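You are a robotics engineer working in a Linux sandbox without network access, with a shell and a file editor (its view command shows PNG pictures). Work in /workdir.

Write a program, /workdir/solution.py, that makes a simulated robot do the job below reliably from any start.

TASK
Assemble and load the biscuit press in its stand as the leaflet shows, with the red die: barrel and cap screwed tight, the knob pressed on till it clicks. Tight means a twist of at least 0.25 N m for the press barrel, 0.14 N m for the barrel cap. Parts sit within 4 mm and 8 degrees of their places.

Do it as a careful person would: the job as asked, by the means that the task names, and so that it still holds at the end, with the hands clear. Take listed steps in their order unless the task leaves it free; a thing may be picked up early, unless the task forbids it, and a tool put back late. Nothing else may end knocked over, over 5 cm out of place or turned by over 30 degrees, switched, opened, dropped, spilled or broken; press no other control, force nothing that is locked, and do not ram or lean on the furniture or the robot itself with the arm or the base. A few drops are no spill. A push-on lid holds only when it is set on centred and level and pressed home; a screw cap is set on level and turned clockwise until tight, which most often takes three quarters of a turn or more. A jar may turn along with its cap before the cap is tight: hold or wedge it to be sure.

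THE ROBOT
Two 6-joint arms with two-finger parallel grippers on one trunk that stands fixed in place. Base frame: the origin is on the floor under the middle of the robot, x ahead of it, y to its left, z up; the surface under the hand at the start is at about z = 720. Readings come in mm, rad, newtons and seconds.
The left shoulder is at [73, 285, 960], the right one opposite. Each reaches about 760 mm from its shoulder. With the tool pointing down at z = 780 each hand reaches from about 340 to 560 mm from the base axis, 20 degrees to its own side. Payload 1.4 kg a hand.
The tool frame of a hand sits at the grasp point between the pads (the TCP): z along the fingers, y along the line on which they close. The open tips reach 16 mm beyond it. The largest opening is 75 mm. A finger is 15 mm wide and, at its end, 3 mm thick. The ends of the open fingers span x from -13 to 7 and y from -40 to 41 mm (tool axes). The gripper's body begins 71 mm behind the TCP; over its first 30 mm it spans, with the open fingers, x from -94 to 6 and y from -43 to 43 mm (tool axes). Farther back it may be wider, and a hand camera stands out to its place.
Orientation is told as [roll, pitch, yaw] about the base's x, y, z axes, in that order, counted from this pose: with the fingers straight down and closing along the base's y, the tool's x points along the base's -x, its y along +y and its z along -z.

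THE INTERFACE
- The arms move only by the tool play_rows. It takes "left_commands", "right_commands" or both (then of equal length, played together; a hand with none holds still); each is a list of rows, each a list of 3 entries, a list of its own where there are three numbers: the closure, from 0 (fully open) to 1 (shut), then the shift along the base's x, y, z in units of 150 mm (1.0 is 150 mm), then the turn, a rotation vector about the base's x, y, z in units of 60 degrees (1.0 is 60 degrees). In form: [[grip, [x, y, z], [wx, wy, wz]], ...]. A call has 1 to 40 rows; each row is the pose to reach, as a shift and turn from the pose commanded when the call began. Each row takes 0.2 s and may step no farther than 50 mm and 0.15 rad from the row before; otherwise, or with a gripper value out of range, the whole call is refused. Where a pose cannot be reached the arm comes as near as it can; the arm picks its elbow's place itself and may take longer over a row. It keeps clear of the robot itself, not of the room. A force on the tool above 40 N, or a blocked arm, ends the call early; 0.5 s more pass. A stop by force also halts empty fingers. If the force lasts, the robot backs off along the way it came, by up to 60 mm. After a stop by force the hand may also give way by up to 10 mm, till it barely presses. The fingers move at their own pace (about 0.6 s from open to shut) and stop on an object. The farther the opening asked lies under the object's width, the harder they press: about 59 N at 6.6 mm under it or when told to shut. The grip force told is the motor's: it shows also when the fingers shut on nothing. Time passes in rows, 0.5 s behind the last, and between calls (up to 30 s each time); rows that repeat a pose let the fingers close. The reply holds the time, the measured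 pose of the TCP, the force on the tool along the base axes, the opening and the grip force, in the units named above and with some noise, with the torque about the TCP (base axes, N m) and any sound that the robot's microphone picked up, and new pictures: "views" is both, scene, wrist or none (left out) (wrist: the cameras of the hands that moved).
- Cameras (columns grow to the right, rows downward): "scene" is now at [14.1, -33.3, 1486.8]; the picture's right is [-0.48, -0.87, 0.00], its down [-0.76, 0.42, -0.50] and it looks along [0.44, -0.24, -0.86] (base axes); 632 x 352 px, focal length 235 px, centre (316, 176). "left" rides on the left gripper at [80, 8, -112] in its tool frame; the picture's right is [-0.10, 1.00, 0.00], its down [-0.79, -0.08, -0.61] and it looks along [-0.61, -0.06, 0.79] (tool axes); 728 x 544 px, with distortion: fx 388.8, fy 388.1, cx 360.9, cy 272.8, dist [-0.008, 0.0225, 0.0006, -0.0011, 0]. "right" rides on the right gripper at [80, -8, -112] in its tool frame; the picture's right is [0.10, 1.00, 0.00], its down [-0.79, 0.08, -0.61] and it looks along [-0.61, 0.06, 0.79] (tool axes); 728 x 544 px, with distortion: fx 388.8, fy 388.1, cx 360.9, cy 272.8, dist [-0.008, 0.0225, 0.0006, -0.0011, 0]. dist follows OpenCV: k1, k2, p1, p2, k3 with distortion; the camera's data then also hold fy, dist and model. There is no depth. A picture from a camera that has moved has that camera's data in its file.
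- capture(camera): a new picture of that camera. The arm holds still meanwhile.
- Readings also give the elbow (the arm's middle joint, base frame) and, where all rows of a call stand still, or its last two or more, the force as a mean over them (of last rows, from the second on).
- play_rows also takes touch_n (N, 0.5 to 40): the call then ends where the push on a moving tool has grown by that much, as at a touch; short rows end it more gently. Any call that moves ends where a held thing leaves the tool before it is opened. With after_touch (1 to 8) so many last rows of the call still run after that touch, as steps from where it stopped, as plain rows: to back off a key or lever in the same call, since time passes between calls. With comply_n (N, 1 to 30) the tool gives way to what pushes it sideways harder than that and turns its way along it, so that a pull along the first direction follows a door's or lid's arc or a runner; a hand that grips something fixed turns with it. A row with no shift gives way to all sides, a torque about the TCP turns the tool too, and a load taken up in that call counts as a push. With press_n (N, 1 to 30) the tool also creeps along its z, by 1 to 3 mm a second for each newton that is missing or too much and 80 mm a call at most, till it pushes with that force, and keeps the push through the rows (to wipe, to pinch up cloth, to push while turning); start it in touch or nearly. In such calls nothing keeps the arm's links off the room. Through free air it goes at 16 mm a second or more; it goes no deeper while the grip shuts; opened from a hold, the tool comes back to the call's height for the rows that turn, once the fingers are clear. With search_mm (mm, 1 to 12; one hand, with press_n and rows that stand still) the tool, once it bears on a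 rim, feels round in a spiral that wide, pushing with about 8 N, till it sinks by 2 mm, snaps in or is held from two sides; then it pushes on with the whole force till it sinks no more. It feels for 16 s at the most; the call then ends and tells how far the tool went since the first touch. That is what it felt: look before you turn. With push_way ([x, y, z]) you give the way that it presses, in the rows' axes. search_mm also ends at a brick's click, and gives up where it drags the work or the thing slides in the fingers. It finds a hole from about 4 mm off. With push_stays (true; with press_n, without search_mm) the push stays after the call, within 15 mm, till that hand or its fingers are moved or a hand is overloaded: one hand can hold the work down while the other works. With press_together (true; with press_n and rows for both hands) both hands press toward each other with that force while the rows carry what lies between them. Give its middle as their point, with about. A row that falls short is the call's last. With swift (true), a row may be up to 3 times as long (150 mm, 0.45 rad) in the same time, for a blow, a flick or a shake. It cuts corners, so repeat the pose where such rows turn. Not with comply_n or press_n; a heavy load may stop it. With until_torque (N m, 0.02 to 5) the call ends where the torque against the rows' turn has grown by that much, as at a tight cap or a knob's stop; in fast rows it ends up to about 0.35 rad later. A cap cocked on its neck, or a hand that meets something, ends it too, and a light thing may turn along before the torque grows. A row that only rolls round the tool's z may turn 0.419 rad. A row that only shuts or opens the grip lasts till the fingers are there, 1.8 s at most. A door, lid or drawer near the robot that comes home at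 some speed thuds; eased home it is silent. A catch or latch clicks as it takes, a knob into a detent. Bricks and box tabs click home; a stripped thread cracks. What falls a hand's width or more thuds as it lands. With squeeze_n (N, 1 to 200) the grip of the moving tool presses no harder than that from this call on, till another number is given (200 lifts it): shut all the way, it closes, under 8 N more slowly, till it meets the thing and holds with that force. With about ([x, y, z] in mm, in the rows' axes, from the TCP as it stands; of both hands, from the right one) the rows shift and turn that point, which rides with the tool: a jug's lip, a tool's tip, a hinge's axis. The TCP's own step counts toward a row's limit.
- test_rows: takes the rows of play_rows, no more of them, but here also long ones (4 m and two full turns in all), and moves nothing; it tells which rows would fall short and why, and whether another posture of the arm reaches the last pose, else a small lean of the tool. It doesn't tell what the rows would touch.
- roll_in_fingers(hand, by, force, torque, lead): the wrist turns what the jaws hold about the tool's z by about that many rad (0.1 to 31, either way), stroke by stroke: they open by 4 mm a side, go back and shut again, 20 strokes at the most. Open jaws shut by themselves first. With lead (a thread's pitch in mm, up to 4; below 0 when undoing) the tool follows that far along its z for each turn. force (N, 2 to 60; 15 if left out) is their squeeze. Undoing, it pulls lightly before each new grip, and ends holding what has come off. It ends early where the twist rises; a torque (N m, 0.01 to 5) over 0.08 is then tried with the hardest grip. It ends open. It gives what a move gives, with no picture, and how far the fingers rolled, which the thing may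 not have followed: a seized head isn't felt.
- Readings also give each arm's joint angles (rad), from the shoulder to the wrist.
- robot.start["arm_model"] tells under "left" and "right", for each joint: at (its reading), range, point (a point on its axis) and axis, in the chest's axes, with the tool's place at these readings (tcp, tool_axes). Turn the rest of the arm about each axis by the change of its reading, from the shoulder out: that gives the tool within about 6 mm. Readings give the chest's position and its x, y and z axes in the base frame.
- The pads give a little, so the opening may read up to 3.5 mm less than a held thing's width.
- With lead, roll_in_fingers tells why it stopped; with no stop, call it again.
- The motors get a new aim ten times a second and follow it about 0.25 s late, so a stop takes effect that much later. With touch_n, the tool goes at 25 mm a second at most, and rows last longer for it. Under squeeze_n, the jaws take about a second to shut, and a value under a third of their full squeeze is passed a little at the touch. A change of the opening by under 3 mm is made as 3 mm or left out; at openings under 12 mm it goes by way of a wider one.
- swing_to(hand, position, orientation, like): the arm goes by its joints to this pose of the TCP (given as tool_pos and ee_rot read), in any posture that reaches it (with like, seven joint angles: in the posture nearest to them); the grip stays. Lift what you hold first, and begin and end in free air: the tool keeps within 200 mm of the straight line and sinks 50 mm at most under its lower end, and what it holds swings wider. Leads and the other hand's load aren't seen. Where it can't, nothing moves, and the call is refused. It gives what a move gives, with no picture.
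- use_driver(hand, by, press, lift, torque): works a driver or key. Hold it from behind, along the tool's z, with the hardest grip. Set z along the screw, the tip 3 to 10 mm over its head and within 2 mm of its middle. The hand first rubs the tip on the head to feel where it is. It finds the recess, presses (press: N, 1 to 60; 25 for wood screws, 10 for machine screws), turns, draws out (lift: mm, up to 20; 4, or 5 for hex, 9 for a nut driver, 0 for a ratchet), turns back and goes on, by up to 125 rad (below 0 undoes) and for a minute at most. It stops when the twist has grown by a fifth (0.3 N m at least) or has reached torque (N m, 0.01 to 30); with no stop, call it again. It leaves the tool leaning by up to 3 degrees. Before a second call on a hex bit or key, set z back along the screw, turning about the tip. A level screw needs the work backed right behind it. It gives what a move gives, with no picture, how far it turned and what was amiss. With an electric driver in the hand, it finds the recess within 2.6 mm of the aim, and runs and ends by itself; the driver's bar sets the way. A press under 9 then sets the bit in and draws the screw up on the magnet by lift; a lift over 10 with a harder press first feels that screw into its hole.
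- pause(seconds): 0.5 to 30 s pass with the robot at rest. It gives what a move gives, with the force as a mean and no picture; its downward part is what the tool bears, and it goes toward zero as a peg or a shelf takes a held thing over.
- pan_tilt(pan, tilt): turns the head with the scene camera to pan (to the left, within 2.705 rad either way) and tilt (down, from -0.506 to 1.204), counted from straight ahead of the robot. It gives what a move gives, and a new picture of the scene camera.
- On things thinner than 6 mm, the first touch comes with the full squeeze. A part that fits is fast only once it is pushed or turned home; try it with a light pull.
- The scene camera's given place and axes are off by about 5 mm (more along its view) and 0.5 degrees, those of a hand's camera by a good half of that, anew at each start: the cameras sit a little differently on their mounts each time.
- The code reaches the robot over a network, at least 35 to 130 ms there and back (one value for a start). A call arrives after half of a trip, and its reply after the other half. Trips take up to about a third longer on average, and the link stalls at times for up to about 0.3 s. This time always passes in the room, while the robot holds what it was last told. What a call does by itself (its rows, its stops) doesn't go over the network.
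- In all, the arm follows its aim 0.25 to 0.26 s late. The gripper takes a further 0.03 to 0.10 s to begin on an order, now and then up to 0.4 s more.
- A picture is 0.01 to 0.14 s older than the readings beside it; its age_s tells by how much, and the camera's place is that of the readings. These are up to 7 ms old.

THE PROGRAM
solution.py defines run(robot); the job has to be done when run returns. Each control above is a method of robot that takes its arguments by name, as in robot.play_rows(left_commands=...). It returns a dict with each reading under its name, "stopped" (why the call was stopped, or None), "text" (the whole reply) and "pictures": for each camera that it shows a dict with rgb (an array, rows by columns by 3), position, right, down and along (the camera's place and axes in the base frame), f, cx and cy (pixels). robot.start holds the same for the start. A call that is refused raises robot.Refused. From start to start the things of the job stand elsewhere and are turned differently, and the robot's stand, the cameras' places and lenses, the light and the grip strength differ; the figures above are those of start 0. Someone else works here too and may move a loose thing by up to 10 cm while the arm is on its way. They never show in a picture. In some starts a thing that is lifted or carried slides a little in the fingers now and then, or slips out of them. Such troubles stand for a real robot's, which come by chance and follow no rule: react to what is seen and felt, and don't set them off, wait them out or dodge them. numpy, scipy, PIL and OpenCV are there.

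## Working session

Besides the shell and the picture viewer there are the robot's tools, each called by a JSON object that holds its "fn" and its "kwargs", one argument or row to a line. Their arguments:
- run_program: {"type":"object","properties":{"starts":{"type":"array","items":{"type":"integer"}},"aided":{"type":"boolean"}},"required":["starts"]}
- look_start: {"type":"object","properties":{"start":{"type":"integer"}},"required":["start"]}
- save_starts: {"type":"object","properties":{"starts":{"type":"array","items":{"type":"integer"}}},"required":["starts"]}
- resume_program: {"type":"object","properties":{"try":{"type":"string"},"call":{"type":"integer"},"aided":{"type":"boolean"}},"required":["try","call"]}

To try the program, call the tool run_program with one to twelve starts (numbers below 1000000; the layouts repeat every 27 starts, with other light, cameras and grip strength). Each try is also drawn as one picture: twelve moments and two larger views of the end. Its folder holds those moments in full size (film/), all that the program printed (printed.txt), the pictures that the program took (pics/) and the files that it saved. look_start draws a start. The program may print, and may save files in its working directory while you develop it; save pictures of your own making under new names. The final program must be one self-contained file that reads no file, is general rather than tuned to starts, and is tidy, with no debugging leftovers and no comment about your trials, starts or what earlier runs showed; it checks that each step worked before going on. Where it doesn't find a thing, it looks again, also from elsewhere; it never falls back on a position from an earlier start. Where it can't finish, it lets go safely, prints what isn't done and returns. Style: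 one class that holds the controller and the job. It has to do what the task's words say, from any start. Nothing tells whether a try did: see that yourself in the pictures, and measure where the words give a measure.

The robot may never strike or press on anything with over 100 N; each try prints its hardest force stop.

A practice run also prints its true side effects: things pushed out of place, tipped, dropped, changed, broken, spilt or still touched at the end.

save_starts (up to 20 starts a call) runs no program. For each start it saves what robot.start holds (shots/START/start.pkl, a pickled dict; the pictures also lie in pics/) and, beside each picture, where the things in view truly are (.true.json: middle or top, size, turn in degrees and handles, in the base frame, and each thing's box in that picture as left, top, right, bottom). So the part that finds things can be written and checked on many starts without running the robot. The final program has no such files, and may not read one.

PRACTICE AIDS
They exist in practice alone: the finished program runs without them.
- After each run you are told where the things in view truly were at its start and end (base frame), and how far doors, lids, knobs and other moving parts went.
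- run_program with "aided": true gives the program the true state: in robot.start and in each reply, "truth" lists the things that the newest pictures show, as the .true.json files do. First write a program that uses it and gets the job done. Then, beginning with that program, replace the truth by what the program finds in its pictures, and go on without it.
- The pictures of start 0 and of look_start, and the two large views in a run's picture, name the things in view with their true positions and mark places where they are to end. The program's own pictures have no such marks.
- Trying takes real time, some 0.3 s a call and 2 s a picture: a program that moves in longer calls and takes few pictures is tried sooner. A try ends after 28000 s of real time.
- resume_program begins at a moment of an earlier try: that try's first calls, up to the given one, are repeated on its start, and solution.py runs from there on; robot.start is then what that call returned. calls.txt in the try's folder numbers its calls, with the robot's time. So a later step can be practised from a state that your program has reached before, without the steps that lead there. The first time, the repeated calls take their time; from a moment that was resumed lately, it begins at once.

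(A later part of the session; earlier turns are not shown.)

```bash
cd /workdir && ls dev dev/src && wc -l dev/src/*.py
```

```text
dev:
__pycache__
ba.pkl
ba.py
base.py
build.py
cal1.py
ed.py
fake.py
fing.pkl
fing.py
geo.py
harness.py
kerr.py
kerr2.py
kerr3.py
kin.py
lg.sh
logs.py
main.py
ov.py
rl.py
sheet.py
src
t_board.py
t_body.py
t_body2.py
t_filter.py
t_find.py
t_lag.py
t_plan.py
t_rel.py
truths.py
vis.py
x_body.py
x_kp.py
x_lag.py
x_survey.py

dev/src:
1_geometry.py
2_models.py
3_vision.py
4_filter.py
5_finding.py
6_motion.py
7_planning.py
8_job.py
9_run.py
  205 dev/src/1_geometry.py
  158 dev/src/2_models.py
  228 dev/src/3_vision.py
  217 dev/src/4_filter.py
  137 dev/src/5_finding.py
  155 dev/src/6_motion.py
  110 dev/src/7_planning.py
  202 dev/src/8_job.py
    3 dev/src/9_run.py
 1415 total
```

```bash
cd /workdir/dev/src && cat 1_*.py 2_*.py
```

```text
"""Assemble and load the biscuit press: ring, red die, barrel, dough, plunger, cap, knob.

Every picture is matched against edge models of the parts. One Kalman filter holds the poses
of the parts together with the errors of both arms and of the cameras, so the robot calibrates
itself while it works. Grasps and paths are planned against the filter's world. Lengths are in
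mm, angles in rad; a pose is a 4 x 4 matrix, and most helpers also take stacks of poses.
"""
from itertools import product
from types import SimpleNamespace as Record

import cv2
import numpy as np
from numpy.linalg import inv, norm, solve
from scipy.spatial import ConvexHull
from scipy.spatial.transform import Rotation

cv2.setNumThreads(1)

DEG = np.pi / 180
X, Y, Z = np.eye(3)


# ---------------------------------------------------------------- poses

def pose(shift=(0, 0, 0), turn=(0, 0, 0)):
    """The pose with this shift and rotation vector."""
    shift, turn = np.broadcast_arrays(np.asarray(shift, float), np.asarray(turn, float))
    out = np.zeros(shift.shape[:-1] + (4, 4))
    matrices = Rotation.from_rotvec(turn.reshape(-1, 3).copy()).as_matrix()
    out[..., :3, :3] = matrices.reshape(shift.shape + (3,))
    out[..., :3, 3] = shift
    out[..., 3, 3] = 1
    return out


def spin(axis, angle):
    return pose(turn=np.multiply.outer(angle, axis))


def slide(axis, length):
    return pose(np.multiply.outer(length, axis))


def nudge(step):
    """The pose of a six-vector: shift, then rotation vector."""
    return pose(step[..., :3], step[..., 3:])


def twist(frame):
    """The six-vector of a pose; undoes nudge."""
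    return np.concatenate([frame[..., :3, 3], Rotation.from_matrix(frame[..., :3, :3]).as_rotvec()], -1)


def carry(frame, points):
    """Points of a frame, expressed in its parent."""
    return points @ frame[..., :3, :3].swapaxes(-1, -2) + frame[..., None, :3, 3]


def adjoint(frame):
    """Matrix that expresses a small motion of a frame in its parent's coordinates."""
    out = np.zeros((6, 6))
    out[:3, :3] = out[3:, 3:] = frame[:3, :3]
    out[:3, 3:] = np.cross(frame[:3, 3], frame[:3, :3].T).T
    return out


def spread(shift, turn):
    """Covariance of a pose from standard deviations in mm and degrees."""
    return np.diag(np.r_[np.ones(3) * shift, np.ones(3) * turn * DEG] ** 2)


def lean(frame):
    """Angle between a frame's z axis and the vertical."""
    return np.arccos(np.clip(frame[..., 2, 2], -1, 1))


def in_steps(start, tools):
    """The poses of a path, with more put in wherever a step would be too long for one row."""
    path = [start]
    for tool in tools:
        move = twist(inv(path[-1]) @ tool)
        count = int(max(norm(move[:3]) / 46, norm(move[3:]) / 0.145)) + 1
        path.extend(path[-1] @ nudge(np.outer(np.arange(1, count + 1) / count, move)))
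    return np.array(path[1:])


# ---------------------------------------------------------------- arms

SIDE = {"left": 1, "right": -1}
FINGERS_DOWN = spin(Y, np.pi)
JOINT_OFFSETS = [(0, 0, 0), (20, 0, 0), (0, 0, 264), (245, 0, 60), (0, 0, -74), (0, 0, 0)]
JOINT_AXES = np.array([Z, Y, Y, Y, X, Z])
JOINT_ZEROS = np.array([0, 0, -np.pi / 2, -np.pi / 2, 0, 0])
JOINT_MIN = np.array([-2.0, -1.535, 0.35, -1.535, -1.535, -2.059])
JOINT_MAX = np.array([2.0, 2.059, 3.054, 1.535, 1.535, 2.059])
JOINT_FLEX = np.array([0, 0.04, 0.02, 0.45, 1.0, 0]) * DEG     # per N m of load
JOINT_GIVE = 1 / np.array([80, 80, 80, 10, 10, 10])             # of the motors, per N m
JOINT_FRICTION = np.array([0.17, 0.42, 0.28, 0.33, 0.22, 0.19]) * DEG     # how far a joint trails its aim
SHOULDER_PLAY = 0.12 * DEG
TOOL = pose((-44, 0, -166.3)) @ FINGERS_DOWN
LINK_MASSES = [(1, (0, 0, 132), 1.5), (2, (122, 0, 30), 1.0), (3, (0, 0, -37), 0.8),
               (5, (0, 0, -41), 0.7), (5, (-124, 0, -55), 0.1)]    # joint, centre, kg


def shoulder(hand):
    return np.array([60, 300.0 * SIDE[hand], 960])


def joint_frames(hand, joints, errors=None):
    """Poses of the six joints after their turns; errors are extra poses ahead of each joint."""
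    frame, frames = pose(shoulder(hand)), []
    for j in range(6):
        frame = frame @ pose(JOINT_OFFSETS[j])
        if errors is not None:
            frame = frame @ errors[j]
        frame = frame @ spin(JOINT_AXES[j], joints[..., j] + JOINT_ZEROS[j])
        frames.append(frame)
    return frames


def forward(hand, joints):
    """Tool pose of the ideal arm, as the robot reads and is commanded."""
    return joint_frames(hand, joints)[-1] @ TOOL


def backward(hand, tool):
    """Joint angles of the ideal arm for a tool pose; out of reach, the elbow leaves its range."""
    flange = tool @ inv(TOOL)
    wrist = flange[..., :3, 3] - shoulder(hand)
    swing = np.arctan2(wrist[..., 1], wrist[..., 0])
    rest = spin(Z, -swing) @ flange
    pitch = np.arctan2(rest[..., 0, 2], rest[..., 2, 2])
    out = np.hypot(wrist[..., 0], wrist[..., 1]) - 20 + 74 * np.sin(pitch)
    up = wrist[..., 2] + 74 * np.cos(pitch)
    upper, fore = 264, np.hypot(245, 60)
    bend = np.arccos(np.clip((out**2 + up**2 - upper**2 - fore**2) / (2 * upper * fore), -1, 1))
    lift = np.arctan2(out, up) - np.arctan2(fore * np.sin(bend), upper + fore * np.cos(bend))
    elbow = bend + np.arctan2(60, 245)
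    return np.stack([swing, lift, elbow, pitch + np.pi - lift - elbow,
                     np.arcsin(np.clip(-rest[..., 1, 2], -1, 1)),
                     np.arctan2(rest[..., 1, 0], rest[..., 1, 1])], -1)


def joint_room(joints):
    """Angle left to the nearest joint limit."""
    return np.minimum(joints - JOINT_MIN, JOINT_MAX - joints).min(-1)


def jacobian(hand, joints, point):
    """Per joint: how its turn moves a point of the tool (m) and turns the tool."""
    frames = np.array(joint_frames(hand, joints))
    axes = (frames[:, :3, :3] @ JOINT_AXES[:, :, None])[:, :, 0]
    return np.c_[np.cross(axes, point - frames[:, :3, 3]) / 1000, axes]


def sag(hand, joints):
    """How far the arm's own weight bends each joint beyond its reading."""
    frames, torque = joint_frames(hand, joints), np.zeros(np.shape(joints))
    for link, centre, mass in LINK_MASSES:
        centre = frames[link][..., :3, :] @ (*centre, 1)
        for j in range(1, link + 1):
            arm, axis = centre - frames[j][..., :3, 3], frames[j][..., :3, :3] @ JOINT_AXES[j]
            torque[..., j] += 9.81e-3 * mass * (arm[..., 0] * axis[..., 1] - arm[..., 1] * axis[..., 0])
    return torque * JOINT_FLEX


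def finger_hulls(width):
    """Corner points of the convex pieces of the gripper, in the tool frame."""
    tip = [(5.5, 0, 16), (5.9, 2.6, 16.3), (-8.2, 0, 15), (-8.2, 2.6, 15)]
    middle = [(6, 0, -11.5), (6.1, 7.4, -11.5), (-31, 0, -11.5), (-31, 4, -11.5)]
    root = [(6.4, 0, -50), (6.4, 23.2, -50), (-64, 0, -50), (-64, 20, -50)]
    plate = list(product((-94, 9), (-3, 25), (-72, -60)))
    pieces = [(np.array(piece, float) + (0, width / 2, 0)) * (1, side, 1)
              for piece in (tip + middle, middle + root, root + plate) for side in (1, -1)]
    return pieces + [np.array(list(product((-94, 9), (-44, 44), (-101, -60))), float)]


def hand_balls(width):
    """Balls (x, y, z, radius) that fill the gripper, its camera and the wrist."""
    finger = [(3.7, 1.5, 14.5, 1.7), (-1.5, 1.5, 14.2, 1.7), (-6.6, 1.5, 13.5, 1.7)]
    for z, thick, back in ((8, 4, -14), (0, 5.4, -21), (-11, 7.4, -31), (-23, 12, -41),
                           (-36, 17, -52), (-52, 23, -68)):
        finger += [(x, thick / 2, z, thick / 2) for x in np.linspace(6 - thick / 2, back + thick / 2, 4)]
    finger += [(x, y, -68, 7) for x in np.linspace(-88, 3, 6) for y in (2, 18)]
    finger = np.array(finger) + (0, width / 2, 0, 0)
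    body = [(x, y, -80, 16) for x in np.linspace(-80, -8, 4) for y in (-29, 0, 29)]
    body += [(-44, 0, -120, 42), (-44, 0, -166, 42), (20, 0, -125, 22), (50, 0, -130, 22), (87, 0, -120, 33)]
    return np.vstack([finger, finger * (1, -1, 1, 1), body])


def forearm(frames):
    """Centres of balls along the forearm and the wrist."""
    elbow, wrist = frames[2][..., None, :3, 3], frames[3][..., None, :3, 3]
    return wrist + np.linspace(0, 1, 5)[:, None] * (elbow - wrist)


def other_hand(hand):
    return "left" if hand == "right" else "right"


def between(route, *counts):
    """Postures along the legs of a route, so many on each leg."""
    counts = np.broadcast_to(counts, len(route) - 1)
    return np.vstack([np.linspace(a, b, n, endpoint=False) for a, b, n in zip(route, route[1:], counts)] + [route[-1]])


# ---------------------------------------------------------------- models

BOARD_TOP, TABLE_TOP = 730.0, 720.0
BOARD_HALF = np.array([360.0, 140.0])


def outline(corners, z):
    """The sides of a level polygon as line segments."""
    return [((*a, z), (*b, z)) for a, b in zip(corners, np.roll(corners, -1, 0))]


def rectangle(x0, x1, y0, y1):
    return [(x0, y0), (x1, y0), (x1, y1), (x0, y1)]


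def prism(corners, z0, z1):
    return [(*corner, z) for corner in corners for z in (z0, z1)]


def rings(*circles, count=8):
    """Points on level circles (radius, z) round the z axis."""
    angles = np.arange(count) * 2 * np.pi / count
    return np.vstack([np.c_[r * np.cos(angles), r * np.sin(angles), np.full(count, z)] for r, z in circles])


def along(lines, step):
    """Points and tangents spaced along line segments."""
    points, tangents = [np.zeros((0, 3))], [np.zeros((0, 3))]
    for a, b in np.array(lines, float):
        count = max(1, int(norm(b - a) / step))
        points.append(a + np.outer((np.arange(count) + 0.5) / count, b - a))
        tangents.append(np.tile((b - a) / norm(b - a), (count, 1)))
    return np.vstack(points), np.vstack(tangents)


def model(circles=(), lines=(), walls=(), tubes=(), hulls=(), tints=(), step=2.0, rests=(0,), side=90):
    """A thing in its own frame (z up from its foot).

    circles (r, z), lines (a, b) and the sides of walls (r, z0, z1) show as edges in a picture;
    tubes (inner r, outer r, z0, z1) and convex hulls are its solid; tints pair a colour with
    points that show it. Its axis may lean by any of its rests (degrees, the usual one first), and
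    leans by side when it lies.
    """
    points, tangents = along(lines, step)
    for r, z in circles:
        circle = rings((r, z), count=int(2 * np.pi * r / step))
        points, tangents = np.vstack([points, circle]), np.vstack([tangents, np.cross(Z, circle) / r])
    skin = [rings((r, z0), (r, (z0 + z1) / 2), (r, z1), count=12) for _, r, z0, z1 in tubes]
    skin = np.vstack(skin + [np.array(hull, float) for hull in hulls] or [points])
    planes = [np.unique(ConvexHull(hull).equations.round(5), axis=0) for hull in hulls]
    centre = (skin.min(0) + skin.max(0)) / 2
    return Record(points=points, tangents=tangents, walls=walls, tubes=tubes, planes=planes, tints=tints,
                  skin=skin, centre=centre, size=norm(skin - centre, axis=1).max(), rests=rests, side=side)


def board_model():
    top = rectangle(-359.6, 359.6, -139.6, 139.6)
    inner, outer = (along(outline(rectangle(-360 - d, 360 + d, -140 - d, 140 + d), 0), 50)[0] for d in (-14, 12))
    return model(lines=outline(top, -0.9), hulls=[prism(top, -10, -0.9)], step=6,
                 tints=[("pale", inner), ("dim", outer)])


def stand_model():
    base = rectangle(-74.15, 74.15, -54.4, 54.4)
    block = np.array([(47.8, 4.9), (47.8, 33.7), (10, 33.7), (34.6, 4.9)])
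    blocks = [block * signs for signs in product((1, -1), repeat=2)]
    lines = outline(base, 0.5) + outline(base, 15.5)
    lines += [side for corners in blocks for z in (16.55, 28) for side in outline(corners, z)]
    return model(lines=lines, hulls=[prism(base, 0, 15.5)] + [prism(b, 16.55, 28) for b in blocks], step=3,
                 tints=[("dim", np.array(list(product((-65, -30, 30, 65), (-45, -18, 18, 45), (15,)))))])


def ring_model():
    wings = [rectangle(side * 28.5, side * 43.6, -3.7, 3.7) for side in (1, -1)]
    lines = [side for wing in wings for z in (0.3, 15.8) for side in outline(wing, z)[:3]]
    lines += [((*corner, 0.3), (*corner, 15.8)) for wing in wings for corner in wing[1:3]]
    return model(circles=[(28.62, 24.3), (26.33, 24.3), (28.7, 0.3), (18, 5), (25.4, 5)], lines=lines,
                 walls=[(29, 1, 23)], tubes=[(26.3, 28.6, 0.3, 24.3), (18, 28, 0.3, 5)],
                 hulls=[prism(wing, 0.3, 15.8) for wing in wings],
                 tints=[("steel", rings((27, 12), (20, 3)))], rests=(0, 90, 180))


def die_model(colour):
    return model(circles=[(23.93, 7.9), (23.68, 0.75)], walls=[(24, 2, 6)], tubes=[(0, 23.7, 0, 7.9)],
                 tints=[(colour, rings((20, 6), (4, 8)))])


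MODELS = {
    "board": board_model(),
    "stand": stand_model(),
    "green die": die_model("green"),
    "yellow die": die_model("yellow"),
    "die": die_model("red"),
    "knob": model(circles=[(17.5, 25.8), (17.7, 16.2), (11.5, 0.3)], walls=[(17.8, 17, 24), (11.7, 1, 14)],
                  tubes=[(0, 17.5, 16.2, 25.8), (0, 11.5, 0, 16.2), (0, 10, 25.8, 28.5)],
                  tints=[("red", rings((14, 21), (7, 8)))], rests=(0, 70, 90, 180), side=70),
    "dough": model(circles=[(18.6, 69.6), (19.4, 1.2)], walls=[(20, 3, 67)], tubes=[(0, 18.6, 0, 69.6), (0, 19.9, 4, 66)],
                   tints=[("yellow", rings((15, 8), (15, 35), (15, 62), count=6))], rests=(0, 90)),
    "cap": model(circles=[(28.9, 18.7), (28.7, 0.2), (6.9, 19)], walls=[(28.9, 2, 17)],
                 tubes=[(0, 28.7, 0.2, 18.7)], tints=[("dark", rings((24, 5), (20, 15)))], rests=(0, 90, 180)),
    "barrel": model(circles=[(24.47, 0), (24.47, 99.7), (21.5, 0), (21.5, 99.7), (26.8, 44.9), (26.8, 74.9)],
                    walls=[(24.6, 3, 43), (24.6, 77, 97), (27, 47, 73)],
                    tubes=[(21.5, 24.47, 0, 99.7), (21.5, 26.8, 44.9, 74.9)],
                    tints=[("dark", rings((10, 56), (10, 64), count=6))], rests=(90, 0, 180)),
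    "ring": ring_model(),
    "plunger": model(circles=[(20.26, 12.1), (20.5, 0.3), (3, 66.3)], walls=[(20.7, 1, 11), (4.9, 14, 62)],
                     tubes=[(0, 20.26, 0.3, 12.1), (0, 4.9, 12.1, 63), (0, 3, 63, 66.3)],
                     tints=[("steel", rings((16, 8), (1, 45)))], rests=(0, 106), side=106),
}

# The counters behind and to the right of the work table, and what stands on them, in the board's frame.
SURROUNDINGS = model(hulls=[prism(rectangle(-900, 900, 235, 900), -300, 145),
                            prism(rectangle(-900, 900, 285, 900), 0, 420),
                            prism(rectangle(390, 900, -120, 900), -300, 145),
                            prism(rectangle(460, 900, -120, 900), 0, 220)])

# The robot's own table and, round the z axis, the foot of an arm.
TRUNK = model(hulls=[prism(rectangle(-200, 165, -445, 445), 760, 866)])
ARM_FOOT = model(tubes=[(0, 62, -100, 52)], circles=[(62, 0)])


def finger_model(width):
    """The fingers' edges as their own camera sees them."""
    chains = np.array([[(5.9, 2.6, 16.3), (6.1, 7.4, -11.5), (6.35, 23.2, -50)],
                       [(5, 0, 15.9), (-8.2, 0, 14.8), (-44, 1.6, -28.4)]]) + (0, width / 2, 0)
    return model(lines=[chain[i:i + 2] * (1, side, 1) for chain in chains for i in (0, 1) for side in (1, -1)])


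def distance(shape, points):
    """Lower bound of the distance from points (in the shape's frame) to its solid; negative inside."""
    out = np.full(points.shape[:-1], np.inf)
    radius, z = np.hypot(points[..., 0], points[..., 1]), points[..., 2]
    for _, outer, z0, z1 in shape.tubes:
        out = np.minimum(out, np.maximum(radius - outer, np.maximum(z0 - z, z - z1)))
    for planes in shape.planes:
        out = np.minimum(out, (points @ planes[:, :3].T + planes[:, 3]).max(-1))
    return out


def hidden(shape, points, eye, skin=0.25):
    """Which of the points the shape hides from the eye; all in the shape's frame."""
    rays, out = eye - points, np.zeros(len(points), bool)
    a = (rays[:, :2] ** 2).sum(1) + 1e-12
    b, c = (points[:, :2] * rays[:, :2]).sum(1), (points[:, :2] ** 2).sum(1)
    with np.errstate(all="ignore"):
        for inner, outer, z0, z1 in shape.tubes:
            ends = (np.array([[z0 + skin], [z1 - skin]]) - points[:, 2]) / rays[:, 2]
            first, last = np.maximum(ends.min(0), 0), np.minimum(ends.max(0), 1)
            t = np.array([first, last, np.clip(-b / a, first, last)])
            radius = np.sqrt(a * t * t + 2 * b * t + c)
            out |= (first < last) & (radius[2] < outer - skin) & (radius.max(0) > inner + skin * (inner > 0))
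        for planes in shape.planes:
            rate = rays @ planes[:, :3].T
            t = -(points @ planes[:, :3].T + planes[:, 3] + skin) / rate
            out |= np.where(rate < 0, t, 0).max(1).clip(0) < np.where(rate >= 0, t, 1).min(1).clip(None, 1)
    return out
```

```bash
cd /workdir/dev/src && cat 3_*.py 4_*.py
```

```text
# ---------------------------------------------------------------- pictures

def ramp(values, low, high):
    return np.clip((values - low) / (high - low), 0, 1)


def make_view(picture):
    """A picture with its lens, gradients and colour classes; free marks the usable pixels."""
    image = cv2.GaussianBlur(picture["rgb"].astype(np.float32), (0, 0), 0.7)
    red, green, blue = cv2.split(image)
    bright = np.maximum(np.maximum(red, green), blue) + 10
    level = bright / np.percentile(np.minimum(green, red), 92)
    tints = {"red": ramp((red - np.maximum(green, blue)) / bright, 0.25, 0.4),
             "green": ramp((green - np.maximum(red, blue)) / bright, 0.04, 0.14)}
    tints["yellow"] = ramp((np.minimum(red, green) - blue) / bright, 0.16, 0.26) * (1 - tints["red"])
    plain = 1 - np.maximum.reduce(list(tints.values()))
    tints.update(dark=ramp(level, 0.62, 0.45) * plain, dim=ramp(level, 0.9, 0.7),
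                 steel=ramp(level, 0.25, 0.45) * plain, pale=ramp(level, 0.6, 0.8))
    return Record(dx=cv2.Sobel(image, -1, 1, 0, scale=1 / 8), dy=cv2.Sobel(image, -1, 0, 1, scale=1 / 8),
                  focal=np.float32([picture["f"], picture.get("fy", picture["f"])]),
                  centre=np.float32([picture["cx"], picture["cy"]]),
                  lens=np.float32(picture.get("dist", np.zeros(5))),
                  free=np.ones(red.shape, np.uint8), tints=tints, flows={}, ahead=None, seen={})


def camera_pose(picture):
    axes = np.array([picture["right"], picture["down"], picture["along"]], float).T
    return pose(picture["position"], Rotation.from_matrix(axes).as_rotvec())


def project(view, points):
    """Pixels of points in the camera's frame."""
    depth = np.maximum(points[..., 2], 1)
    x, y = points[..., 0] / depth, points[..., 1] / depth
    k1, k2, p1, p2, _ = view.lens
    r = np.minimum(x * x + y * y, 3)
    gain = 1 + r * (k1 + r * k2) + 2 * (p1 * y + p2 * x).clip(-0.01, 0.01)
    return np.stack([x * gain + p2 * r, y * gain + p1 * r], -1) * view.focal + view.centre


def sample(image, pixels):
    """Image values at an (m, n, 2) array of pixels; zero outside."""
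    return cv2.remap(image, np.float32(pixels).clip(-9, 9999), None, cv2.INTER_LINEAR)


def cover(view, free, points):
    """Clear the mask where a convex piece lies, given by its corners in the camera's frame."""
    if points[:, 2].min() > 5:
        corners = cv2.convexHull(project(view, points).round().astype(np.int32))
        cv2.fillConvexPoly(free, corners, 0)
        cv2.polylines(free, [corners], True, 0, 5)


def flow(view, blur):
    """Edge directions as doubled-angle vectors of about unit length, blurred."""
    if blur not in view.flows:
        if blur:
            view.flows[blur] = cv2.GaussianBlur(flow(view, 0), (0, 0), blur)
        else:
            xx, yy, xy = (view.dx**2).mean(2), (view.dy**2).mean(2), (view.dx * view.dy).mean(2)
            weight = view.free / (xx + yy + 6 + cv2.GaussianBlur(xx + yy, (0, 0), 3))
            view.flows[blur] = np.dstack([(xx - yy) * weight, 2 * xy * weight])
    return view.flows[blur]


def edges(shape, eye):
    """Edge points and tangents of a shape that it does not itself hide from the eye."""
    sides = []
    for r, z0, z1 in shape.walls:
        opening = np.arccos(r / max(r, np.hypot(eye[0], eye[1])))
        for angle in np.arctan2(eye[1], eye[0]) + np.array([opening, -opening]):
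            sides.append([(r * np.cos(angle), r * np.sin(angle), z) for z in (z0, z1)])
    points, tangents = (np.vstack(pair) for pair in zip((shape.points, shape.tangents), along(sides, 2)))
    shown = ~hidden(shape, points, eye)
    return points[shown], tangents[shown]


def sight(view, shape, frame, others):
    """The edges of a shape at a pose (camera frame) that the picture can show."""
    points, tangents = edges(shape, inv(frame)[:3, 3])
    seen = carry(frame, points)
    pixels = project(view, seen)
    shown = (seen[:, 2] > 30) & (pixels > 3).all(1) & (pixels < np.array(view.free.shape[::-1]) - 4).all(1)
    free = sample(view.free, pixels[None])[0] > 0
    shown &= free if view.ahead is None else free | (seen @ view.ahead[:3] + view.ahead[3] > 0)
    for other, other_frame in others:
        back = inv(other_frame)
        shown[shown] = ~hidden(other, carry(back, seen[shown]), back[:3, 3], -0.3)
    return points[shown], tangents[shown]


def image_normals(view, frame, points, tangents):
    pixels = project(view, carry(frame, points))
    way = project(view, carry(frame, points + 0.1 * tangents)) - pixels
    return pixels, way[:, ::-1] * (-1, 1) / (norm(way, axis=1, keepdims=True) + 1e-9)


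def thin(points, tangents, most):
    keep = np.linspace(0, len(points) - 1, min(most, len(points))).astype(int)
    return points[keep], tangents[keep]


def colour_votes(view, shape, frames, free):
    """For each pose: the summed colour agreement of the shape's tint points, and how many show."""
    agree, shown = np.zeros((2, len(frames)))
    for tint, points in shape.tints:
        pixels = project(view, carry(np.float32(frames), np.float32(points)))
        usable = sample(free, pixels)
        agree += (sample(view.tints[tint], pixels) * usable).sum(1)
        shown += usable.sum(1)
    return agree, shown


def edge_votes(view, frames, middle, points, tangents, blur, free):
    """For poses near a middle one: the summed edge agreement of the points, and how many show."""
    x, y = image_normals(view, middle, points, tangents)[1].T
    pixels = project(view, carry(np.float32(frames), np.float32(points)))
    found, usable = sample(flow(view, blur), pixels), sample(free, pixels)
    return (found[..., 0] * usable) @ (x * x - y * y) + (found[..., 1] * usable) @ (2 * x * y), usable.sum(1)


def pixel_slopes(view, frame, points, normals):
    """How a small motion of the frame moves each point's pixel along its normal."""
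    seen = carry(frame, points)
    pull = normals * view.focal / seen[:, 2:]
    pull = np.c_[pull, -(pull * seen[:, :2]).sum(1) / seen[:, 2]] @ frame[:3, :3]
    return np.c_[pull, np.cross(points, pull)]


def anneal(view, shape, guess, cov, others):
    """Coarse pose search: ever narrower random draws from the prior, kept by edges and colour."""
    points, tangents = thin(*sight(view, shape, guess, others), 110)
    if len(points) < 12:
        return guess
    root = np.linalg.cholesky(cov)
    slopes = pixel_slopes(view, guess, points, image_normals(view, guess, points, tangents)[1])
    doubt = np.sqrt(((slopes @ root) ** 2).sum(1).mean())
    chance, best, width = np.random.default_rng(0), np.zeros((1, 6)), 1.3
    while doubt * width > 1.2:
        count = int(np.clip(150 * doubt * width, 600, 6000))
        draws = np.vstack([best, best[chance.integers(len(best), size=count)]
                           + width * chance.standard_normal((count, 6))])
        frames = guess @ nudge(draws @ root.T)
        blur = 4 if doubt * width > 14 else 2.5 if doubt * width > 5 else 1.2
        score = edge_votes(view, frames, frames[0], points, tangents, blur, view.free)[0] / len(points)
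        agree, shown = colour_votes(view, shape, frames, view.free)
        score *= (agree + 2) / (shown + 2) * np.exp(-0.004 * (draws**2).sum(1))
        best, width = draws[np.argsort(-score)[:25]], width * 0.4
    return guess @ nudge(root @ best[0])


def edge_offsets(view, pixels, normals, reach):
    """The three strongest edges across each pixel's normal: their offsets and weights."""
    steps = np.arange(-reach - 1, reach + 1.01, 0.5)
    line = pixels[:, None] + steps[:, None] * normals[:, None]
    dx, dy = sample(view.dx, line), sample(view.dy, line)
    x, y = normals[:, 0, None, None], normals[:, 1, None, None]
    across, aside = (np.sqrt((g**2).mean(2)) for g in (dx * x + dy * y, dy * x - dx * y))
    before, here, after = across[:, :-2], across[:, 1:-1], across[:, 2:]
    peak = (here > before) & (here >= after) & (here > 1.2) & (aside[:, 1:-1] < 0.5 * here + 0.3)
    offsets = steps[1:-1] + 0.25 * (before - after) / np.minimum(before - 2 * here + after, -1e-6)
    order = np.argsort(-here * peak, 1)[:, :3]
    return np.take_along_axis(offsets * peak, order, 1), np.take_along_axis(ramp(here, 0, 8) * peak, order, 1)


def fit(view, shape, guess, cov, others=()):
    """Fit a shape to a picture from a prior pose (camera frame); None if too little of it shows."""
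    prior, frame = inv(cov), anneal(view, shape, guess, cov, others)
    for reach, scale in ((4, 2), (3, 1.2), (2, 0.7)):
        points, tangents = sight(view, shape, frame, others)
        if len(points) < 16:
            return None
        pixels, normals = image_normals(view, frame, points, tangents)
        offsets, strengths = edge_offsets(view, pixels, normals, reach)
        slopes, rows = pixel_slopes(view, frame, points, normals), np.arange(len(points))
        for _ in range(4):
            misses = offsets - ((project(view, carry(frame, points)) - pixels) * normals).sum(1)[:, None]
            weights = strengths / (1 + (misses / scale) ** 2) ** 2
            miss, weight = misses[rows, weights.argmax(1)], weights.max(1)
            information = prior + slopes.T @ (slopes * weight[:, None])
            pull = slopes.T @ (weight * miss) - prior @ twist(inv(guess) @ frame)
            frame = frame @ nudge(solve(information, pull))
    step = twist(inv(guess) @ frame)
    agree, shown = colour_votes(view, shape, frame[None], view.free)
    support = np.mean((abs(miss) < 1) * ramp(weight, 0, 0.25)) * (agree[0] + 3) / (shown[0] + 3)
    return Record(frame=frame, cov=inv(information), count=len(points), support=support,
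                  surprise=step @ prior @ step)


def in_view(view, point, margin=90):
    """Whether a point of the camera's frame lies in or near the picture."""
    pixel = project(view, point)
    return point[2] > 40 and (pixel > -margin).all() and (pixel < np.array(view.free.shape[::-1]) + margin).all()


def shortlist(shape, views, masks, groups, tile=120.0, count=8):
    """The most promising distinct poses among groups of candidates (turn, positions), over all views."""
    scores, poses = [np.zeros(0)], [np.zeros((0, 4, 4))]
    for turn, spots in groups:
        tiles = np.floor(spots[:, :2] / tile) @ (1, 1000)
        for key in np.unique(tiles):
            frames = pose(spots[tiles == key]) @ turn
            middle = pose(spots[tiles == key].mean(0)) @ turn
            usable = [(view, inv(view.eye), free) for view, free in zip(views, masks)
                      if in_view(view, (inv(view.eye) @ middle)[:3, 3])]
            usable = sorted(usable, key=lambda entry: norm((entry[1] @ middle)[:3, 3]))[:4]
            agree, shown = sum((np.array(colour_votes(view, shape, back @ frames, free))
                                for view, back, free in usable), np.zeros((2, len(frames))))
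            colour = agree / (shown + 1)
            frames, colour = frames[colour > 0.45], colour[colour > 0.45]
            if len(frames):
                agree, shown = sum(np.array(edge_votes(
                    view, back @ frames, back @ middle, *thin(*edges(shape, inv(back @ middle)[:3, 3]), 60),
                    2.0, free)) for view, back, free in usable)
                scores.append(agree / (shown + 40) * colour)
                poses.append(frames)
    poses, best = np.vstack(poses)[np.argsort(-np.concatenate(scores))], []
    while len(poses) and len(best) < count:
        best.append(poses[0])
        poses = poses[(norm(poses[:, :3, 3] - best[-1][:3, 3], axis=1) > 14)
                      | (poses[:, :3, 2] @ best[-1][:3, 2] < 0.7)]
    return best


def grid(*axes):
    return np.stack(np.meshgrid(*axes, indexing="ij"), -1).reshape(-1, len(axes))


# ---------------------------------------------------------------- the robot and its job

LINK_DOUBT = [spread(2, 0.35 + 1.1 * axis) for axis in JOINT_AXES]
GOOD_SUPPORT = 0.35       # share of a model's edges that a picture must show to confirm a pose
FOUND_SUPPORT = 0.40      # the same for a thing that is searched for
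SIGHT_LINE = np.array([-0.36, 0, 0.93])     # from a hand's camera past its fingertips
FLOOR_BONUS = 10.0        # well-known flat surfaces may be approached this much closer
PAD = np.array([-1.0, 0, 11])               # the spot of the finger pads that meets a part's axis
TIP_CORNERS = np.array([(5.5, 16.0), (-8.2, 15.0)]) - PAD[::2]
TOP_TILTS = np.arange(-60, 61, 7.5) * DEG
SIDE_TILTS = np.array([-135, -112, -90, -75, 75, 90, 112, 135, 180]) * DEG
GRASP_TURNS = np.arange(0, 360, 15) * DEG
BACK_OFF = 60.0
HOVER = 30.0
STROKE_STEP = 5 * DEG
RELAY_COST = 3.0
PECKS = np.vstack([np.zeros((3, 3)), rings((1.0, 0), count=6)[[0, 3, 1, 4, 2, 5]], rings((2.0, 0), count=6)])
SHAKE = np.array([0.4, 0.7, -0.6, 0.6, 0.6, 0.6]) * DEG
SHAKE_FADE = np.array([1, -0.85, 0.7, -0.6, 0.5, -0.4, 0.3, -0.2, 0])

# The leaflet's steps. Heights are those of the part's foot over the foot of its base: where it
# could meet a rim (entries), where it is let go (release), where it then lies (rest) and where it
# ends (seat). On the part, the fingertips reach down to tip, and from the side they take it at one
# of its middles. Gripped with its squeeze (N), it is as wide as its width.
JOB = {
    "ring": Record(base="stand", entries=[28], release=15, rest=16, seat=16,
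                   tip=13.5, middles=[12], squeeze=60, width=57),
    "die": Record(base="ring", entries=[24.3], release=20.5, rest=5, seat=5,
                  tip=3.5, middles=[4.5], squeeze=20, width=46.5),
    "barrel": Record(base="ring", entries=[24.3], release=18, rest=20.5, seat=12.5,
                     tip=48, middles=[60, 30, 88], squeeze=60, width=52),
    "dough": Record(base="barrel", entries=[100], release=46, rest=0, seat=0,
                    tip=60, middles=[35], squeeze=4, width=36),
    "plunger": Record(base="barrel", entries=[100], release=70, rest=70, seat=70,
                      tip=40, middles=[40], squeeze=40, width=9),
    "cap": Record(base="barrel", entries=[120, 100], release=93, rest=95.5, seat=88,
                  tip=4, middles=[9.5], squeeze=40, width=57),
    "knob": Record(base="plunger", entries=[66.3], release=55, rest=54, seat=54,
                   tip=13, middles=[20], squeeze=60, width=34.5),
}
TIGHT = {"barrel": 0.25, "cap": 0.14}       # N m
REVERSIBLE = ("die", "dough")


def grasps(name):
    """Tool poses in a part's frame. Rows: from above at each tilt, then from the side and below;
    columns: turns about the part's axis."""
    part = JOB[name]
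    drops = (np.c_[np.sin(TOP_TILTS), np.cos(TOP_TILTS)] @ TIP_CORNERS.T).max(1)
    tilts, heights = np.vstack([np.c_[TOP_TILTS, part.tip + drops], grid(SIDE_TILTS, part.middles)]).T
    tilted = slide(Z, heights) @ spin(Y, -tilts) @ FINGERS_DOWN @ pose(-PAD)
    return spin(Z, GRASP_TURNS) @ tilted[:, None]


def open_width(name):
    return min(75, JOB[name].width + 25)


def grip_doubt(frame, shift, turn):
    """Covariance of a part at this pose in the tool: it can slide and turn between the pads."""
    local = adjoint(inv(frame) @ pose(PAD))
    own = spread(0.01, (0.01, 0.01, 0.5 * turn))
    return local @ spread((shift, 0.4, shift), (0.6, turn, 0.6)) @ local.T + own


class BiscuitPress:
    """Sees, plans and moves, and with that does the job."""

    def __init__(self, robot):
        self.robot = robot
        self.reply = robot.start
        self.joints = {hand: backward(hand, self.reading(hand)) for hand in SIDE}
        self.play = dict.fromkeys(SIDE, 0.0)
        self.droop = {hand: np.zeros(6) for hand in SIDE}
        self.command = {hand: self.reading(hand) for hand in SIDE}
        self.opening = {hand: robot.start[hand + "_gripper_width"] for hand in SIDE}
        self.adrift = set()         # hands whose commanded pose is known only roughly
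        self.lost = set()           # things that are not where they were last seen
        self.slack = 0.0            # how much closer than usual the hands may come to other things
        self.views, self.sounds = [], []
        links = [*range(6), "tool", "jitter", "camera"]
        names = [*product(SIDE, links), "scene", *MODELS]
        self.slots = {name: slice(6 * i, 6 * i + 6) for i, name in enumerate(names)}
        self.cov = np.zeros((6 * len(names), 6 * len(names)))
        self.frames, self.parents = {}, {}
        for hand in SIDE:
            for j in range(6):
                self.believe((hand, j), pose(), LINK_DOUBT[j])
            self.believe((hand, "tool"), pose(), spread(0.7, 0.2))
            self.believe((hand, "jitter"), pose(), spread(0.2, 0.04))
            mount = inv(self.reading(hand)) @ camera_pose(robot.start["pictures"][hand])
            self.believe((hand, "camera"), mount, spread((2, 2, 4), 0.2), hand)

    # ------------------------------------------------------------ the filter

    def believe(self, name, frame, cov, parent=None):
        """Start a frame afresh at this pose in its parent."""
        slot = self.slots[name]
        self.frames[name], self.parents[name] = frame, parent
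        self.lost.discard(name)
        self.cov[slot, :] = self.cov[:, slot] = 0
        self.cov[slot, slot] = cov

    def loosen(self, name, cov):
        self.cov[self.slots[name], self.slots[name]] += cov

    def attach(self, name, parent, cov):
        """Let a thing ride with another parent from where it is now."""
        self.believe(name, inv(self.world(parent)) @ self.world(name), cov, parent)

    def things(self):
        """The things whose places are known."""
        return [name for name in MODELS if name in self.frames and not self.lost & {name, self.parents[name]}]

    def held(self, hand):
        return next((name for name in self.things() if self.parents[name] == hand), None)

    def true_arm(self, hand, joints):
        """Bent joint angles, joint frames and tool pose of the real arm at these readings."""
        bent = joints + sag(hand, joints)
        bent[..., 0] += self.play[hand]
        frames = joint_frames(hand, bent, [self.frames[hand, j] for j in range(6)])
        return bent, frames, frames[-1] @ TOOL @ self.frames[hand, "tool"] @ self.frames[hand, "jitter"]

    def aim(self, hand, tool):
        """The joint readings at which the real tool has this pose."""
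        joints = backward(hand, tool)
        for _ in range(3):
            joints = backward(hand, tool @ inv(self.true_arm(hand, joints)[2]) @ forward(hand, joints))
        return joints

    def chain(self, name):
        """The world pose of a frame or hand, and the filter's frames it hangs on with theirs."""
        if name in SIDE:
            bent, frames, tool = self.true_arm(name, self.joints[name])
            links = [((name, j), frames[j] @ spin(JOINT_AXES[j], -bent[j] - JOINT_ZEROS[j])) for j in range(6)]
            return tool, links + [((name, "tool"), tool), ((name, "jitter"), tool)]
        base, links = self.chain(self.parents[name]) if self.parents[name] else (pose(), [])
        frame = base @ self.frames[name]
        return frame, links + [(name, frame)]

    def world(self, name):
        return self.chain(name)[0]

    def relative(self, camera, name):
        """A thing's pose in a camera's frame, and how it changes with the filter's state."""
        (eye, eye_links), (frame, links) = self.chain(camera), self.chain(name)
        slope = np.zeros((6, len(self.cov)))
        for sign, group in ((1, links), (-1, eye_links)):
            for link, link_frame in group:
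                slope[:, self.slots[link]] += sign * adjoint(inv(frame) @ link_frame)
        return inv(eye) @ frame, slope

    def measure(self, view, name, shape=None):
        """Fit a thing in the newest picture; a convincing fit corrects all that it depends on."""
        shape = shape or MODELS[name]
        guess, slope = self.relative(view.camera, name)
        cov = slope @ self.cov @ slope.T + spread(0.12, 0.12 / shape.size / DEG)
        result = fit(view, shape, guess, cov, self.occluders(self.world(view.camera), name))
        if result is None:
            return None
        result.good = result.support > GOOD_SUPPORT and result.surprise < 40
        if result.good:
            gain = self.cov @ solve(cov, slope).T
            for _ in range(2):
                step = gain @ twist(inv(self.relative(view.camera, name)[0]) @ result.frame)
                for link, frame in self.frames.items():
                    self.frames[link] = frame @ nudge(step[self.slots[link]])
            self.cov -= gain @ (cov - result.cov) @ gain.T
            self.cov = (self.cov + self.cov.T) / 2
        view.seen[name] = result
        return result

    def occluders(self, eye, name):
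        """The other things, with their poses in the frame of a camera."""
        return [(MODELS[other], inv(eye) @ self.world(other)) for other in self.things()
                if other not in (name, "board") and name not in SIDE]

    def study(self, hand, picture, fingers=False):
        """Take a hand camera's picture into the filter."""
        view = make_view(picture)
        view.camera = (hand, "camera")
        width = self.reply[hand + "_gripper_width"]
        swing = adjoint(inv(self.world(hand)) @ pose(shoulder(hand)))[:, 5] * 0.6 * SHOULDER_PLAY
        jitter = spread(0.4, 0.15) if self.held(hand) else spread(0.2, 0.04)
        self.believe((hand, "jitter"), pose(), jitter + np.outer(swing, swing))
        if fingers:
            self.measure(view, hand, finger_model(width))
        mount = self.frames[hand, "camera"]
        for piece in finger_hulls(width):
            cover(view, view.free, carry(inv(mount), piece))
        view.ahead, view.flows = mount[0] - (0, 0, 0, 10), {}
        for name in sorted(self.things(), key=lambda name: (name != "stand", name != "board")):
            if self.parents[name] not in SIDE or self.parents[name] == hand:
                self.measure(view, name)
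        board, slope = self.relative(view.camera, "board")
        view.eye, view.doubt = inv(board), slope @ self.cov @ slope.T
        self.views = self.views[-11:] + [view]
        return view

    def reading(self, hand):
        turn = Rotation.from_euler("xyz", self.reply[hand + "_ee_rot"]).as_rotvec()
        return pose(self.reply[hand + "_tool_pos"], turn) @ FINGERS_DOWN

    def note(self, reply):
        """Take in the robot's reply."""
        self.reply = reply
        if reply.get("heard"):
            self.sounds.append(reply["heard"])
        for hand in SIDE:
            joints = backward(hand, self.reading(hand))
            slack = self.play[hand] - 0.42 * (joints[0] - self.joints[hand][0])
            self.play[hand] = np.clip(slack, -SHOULDER_PLAY, SHOULDER_PLAY)
            self.joints[hand] = joints
        return reply
```

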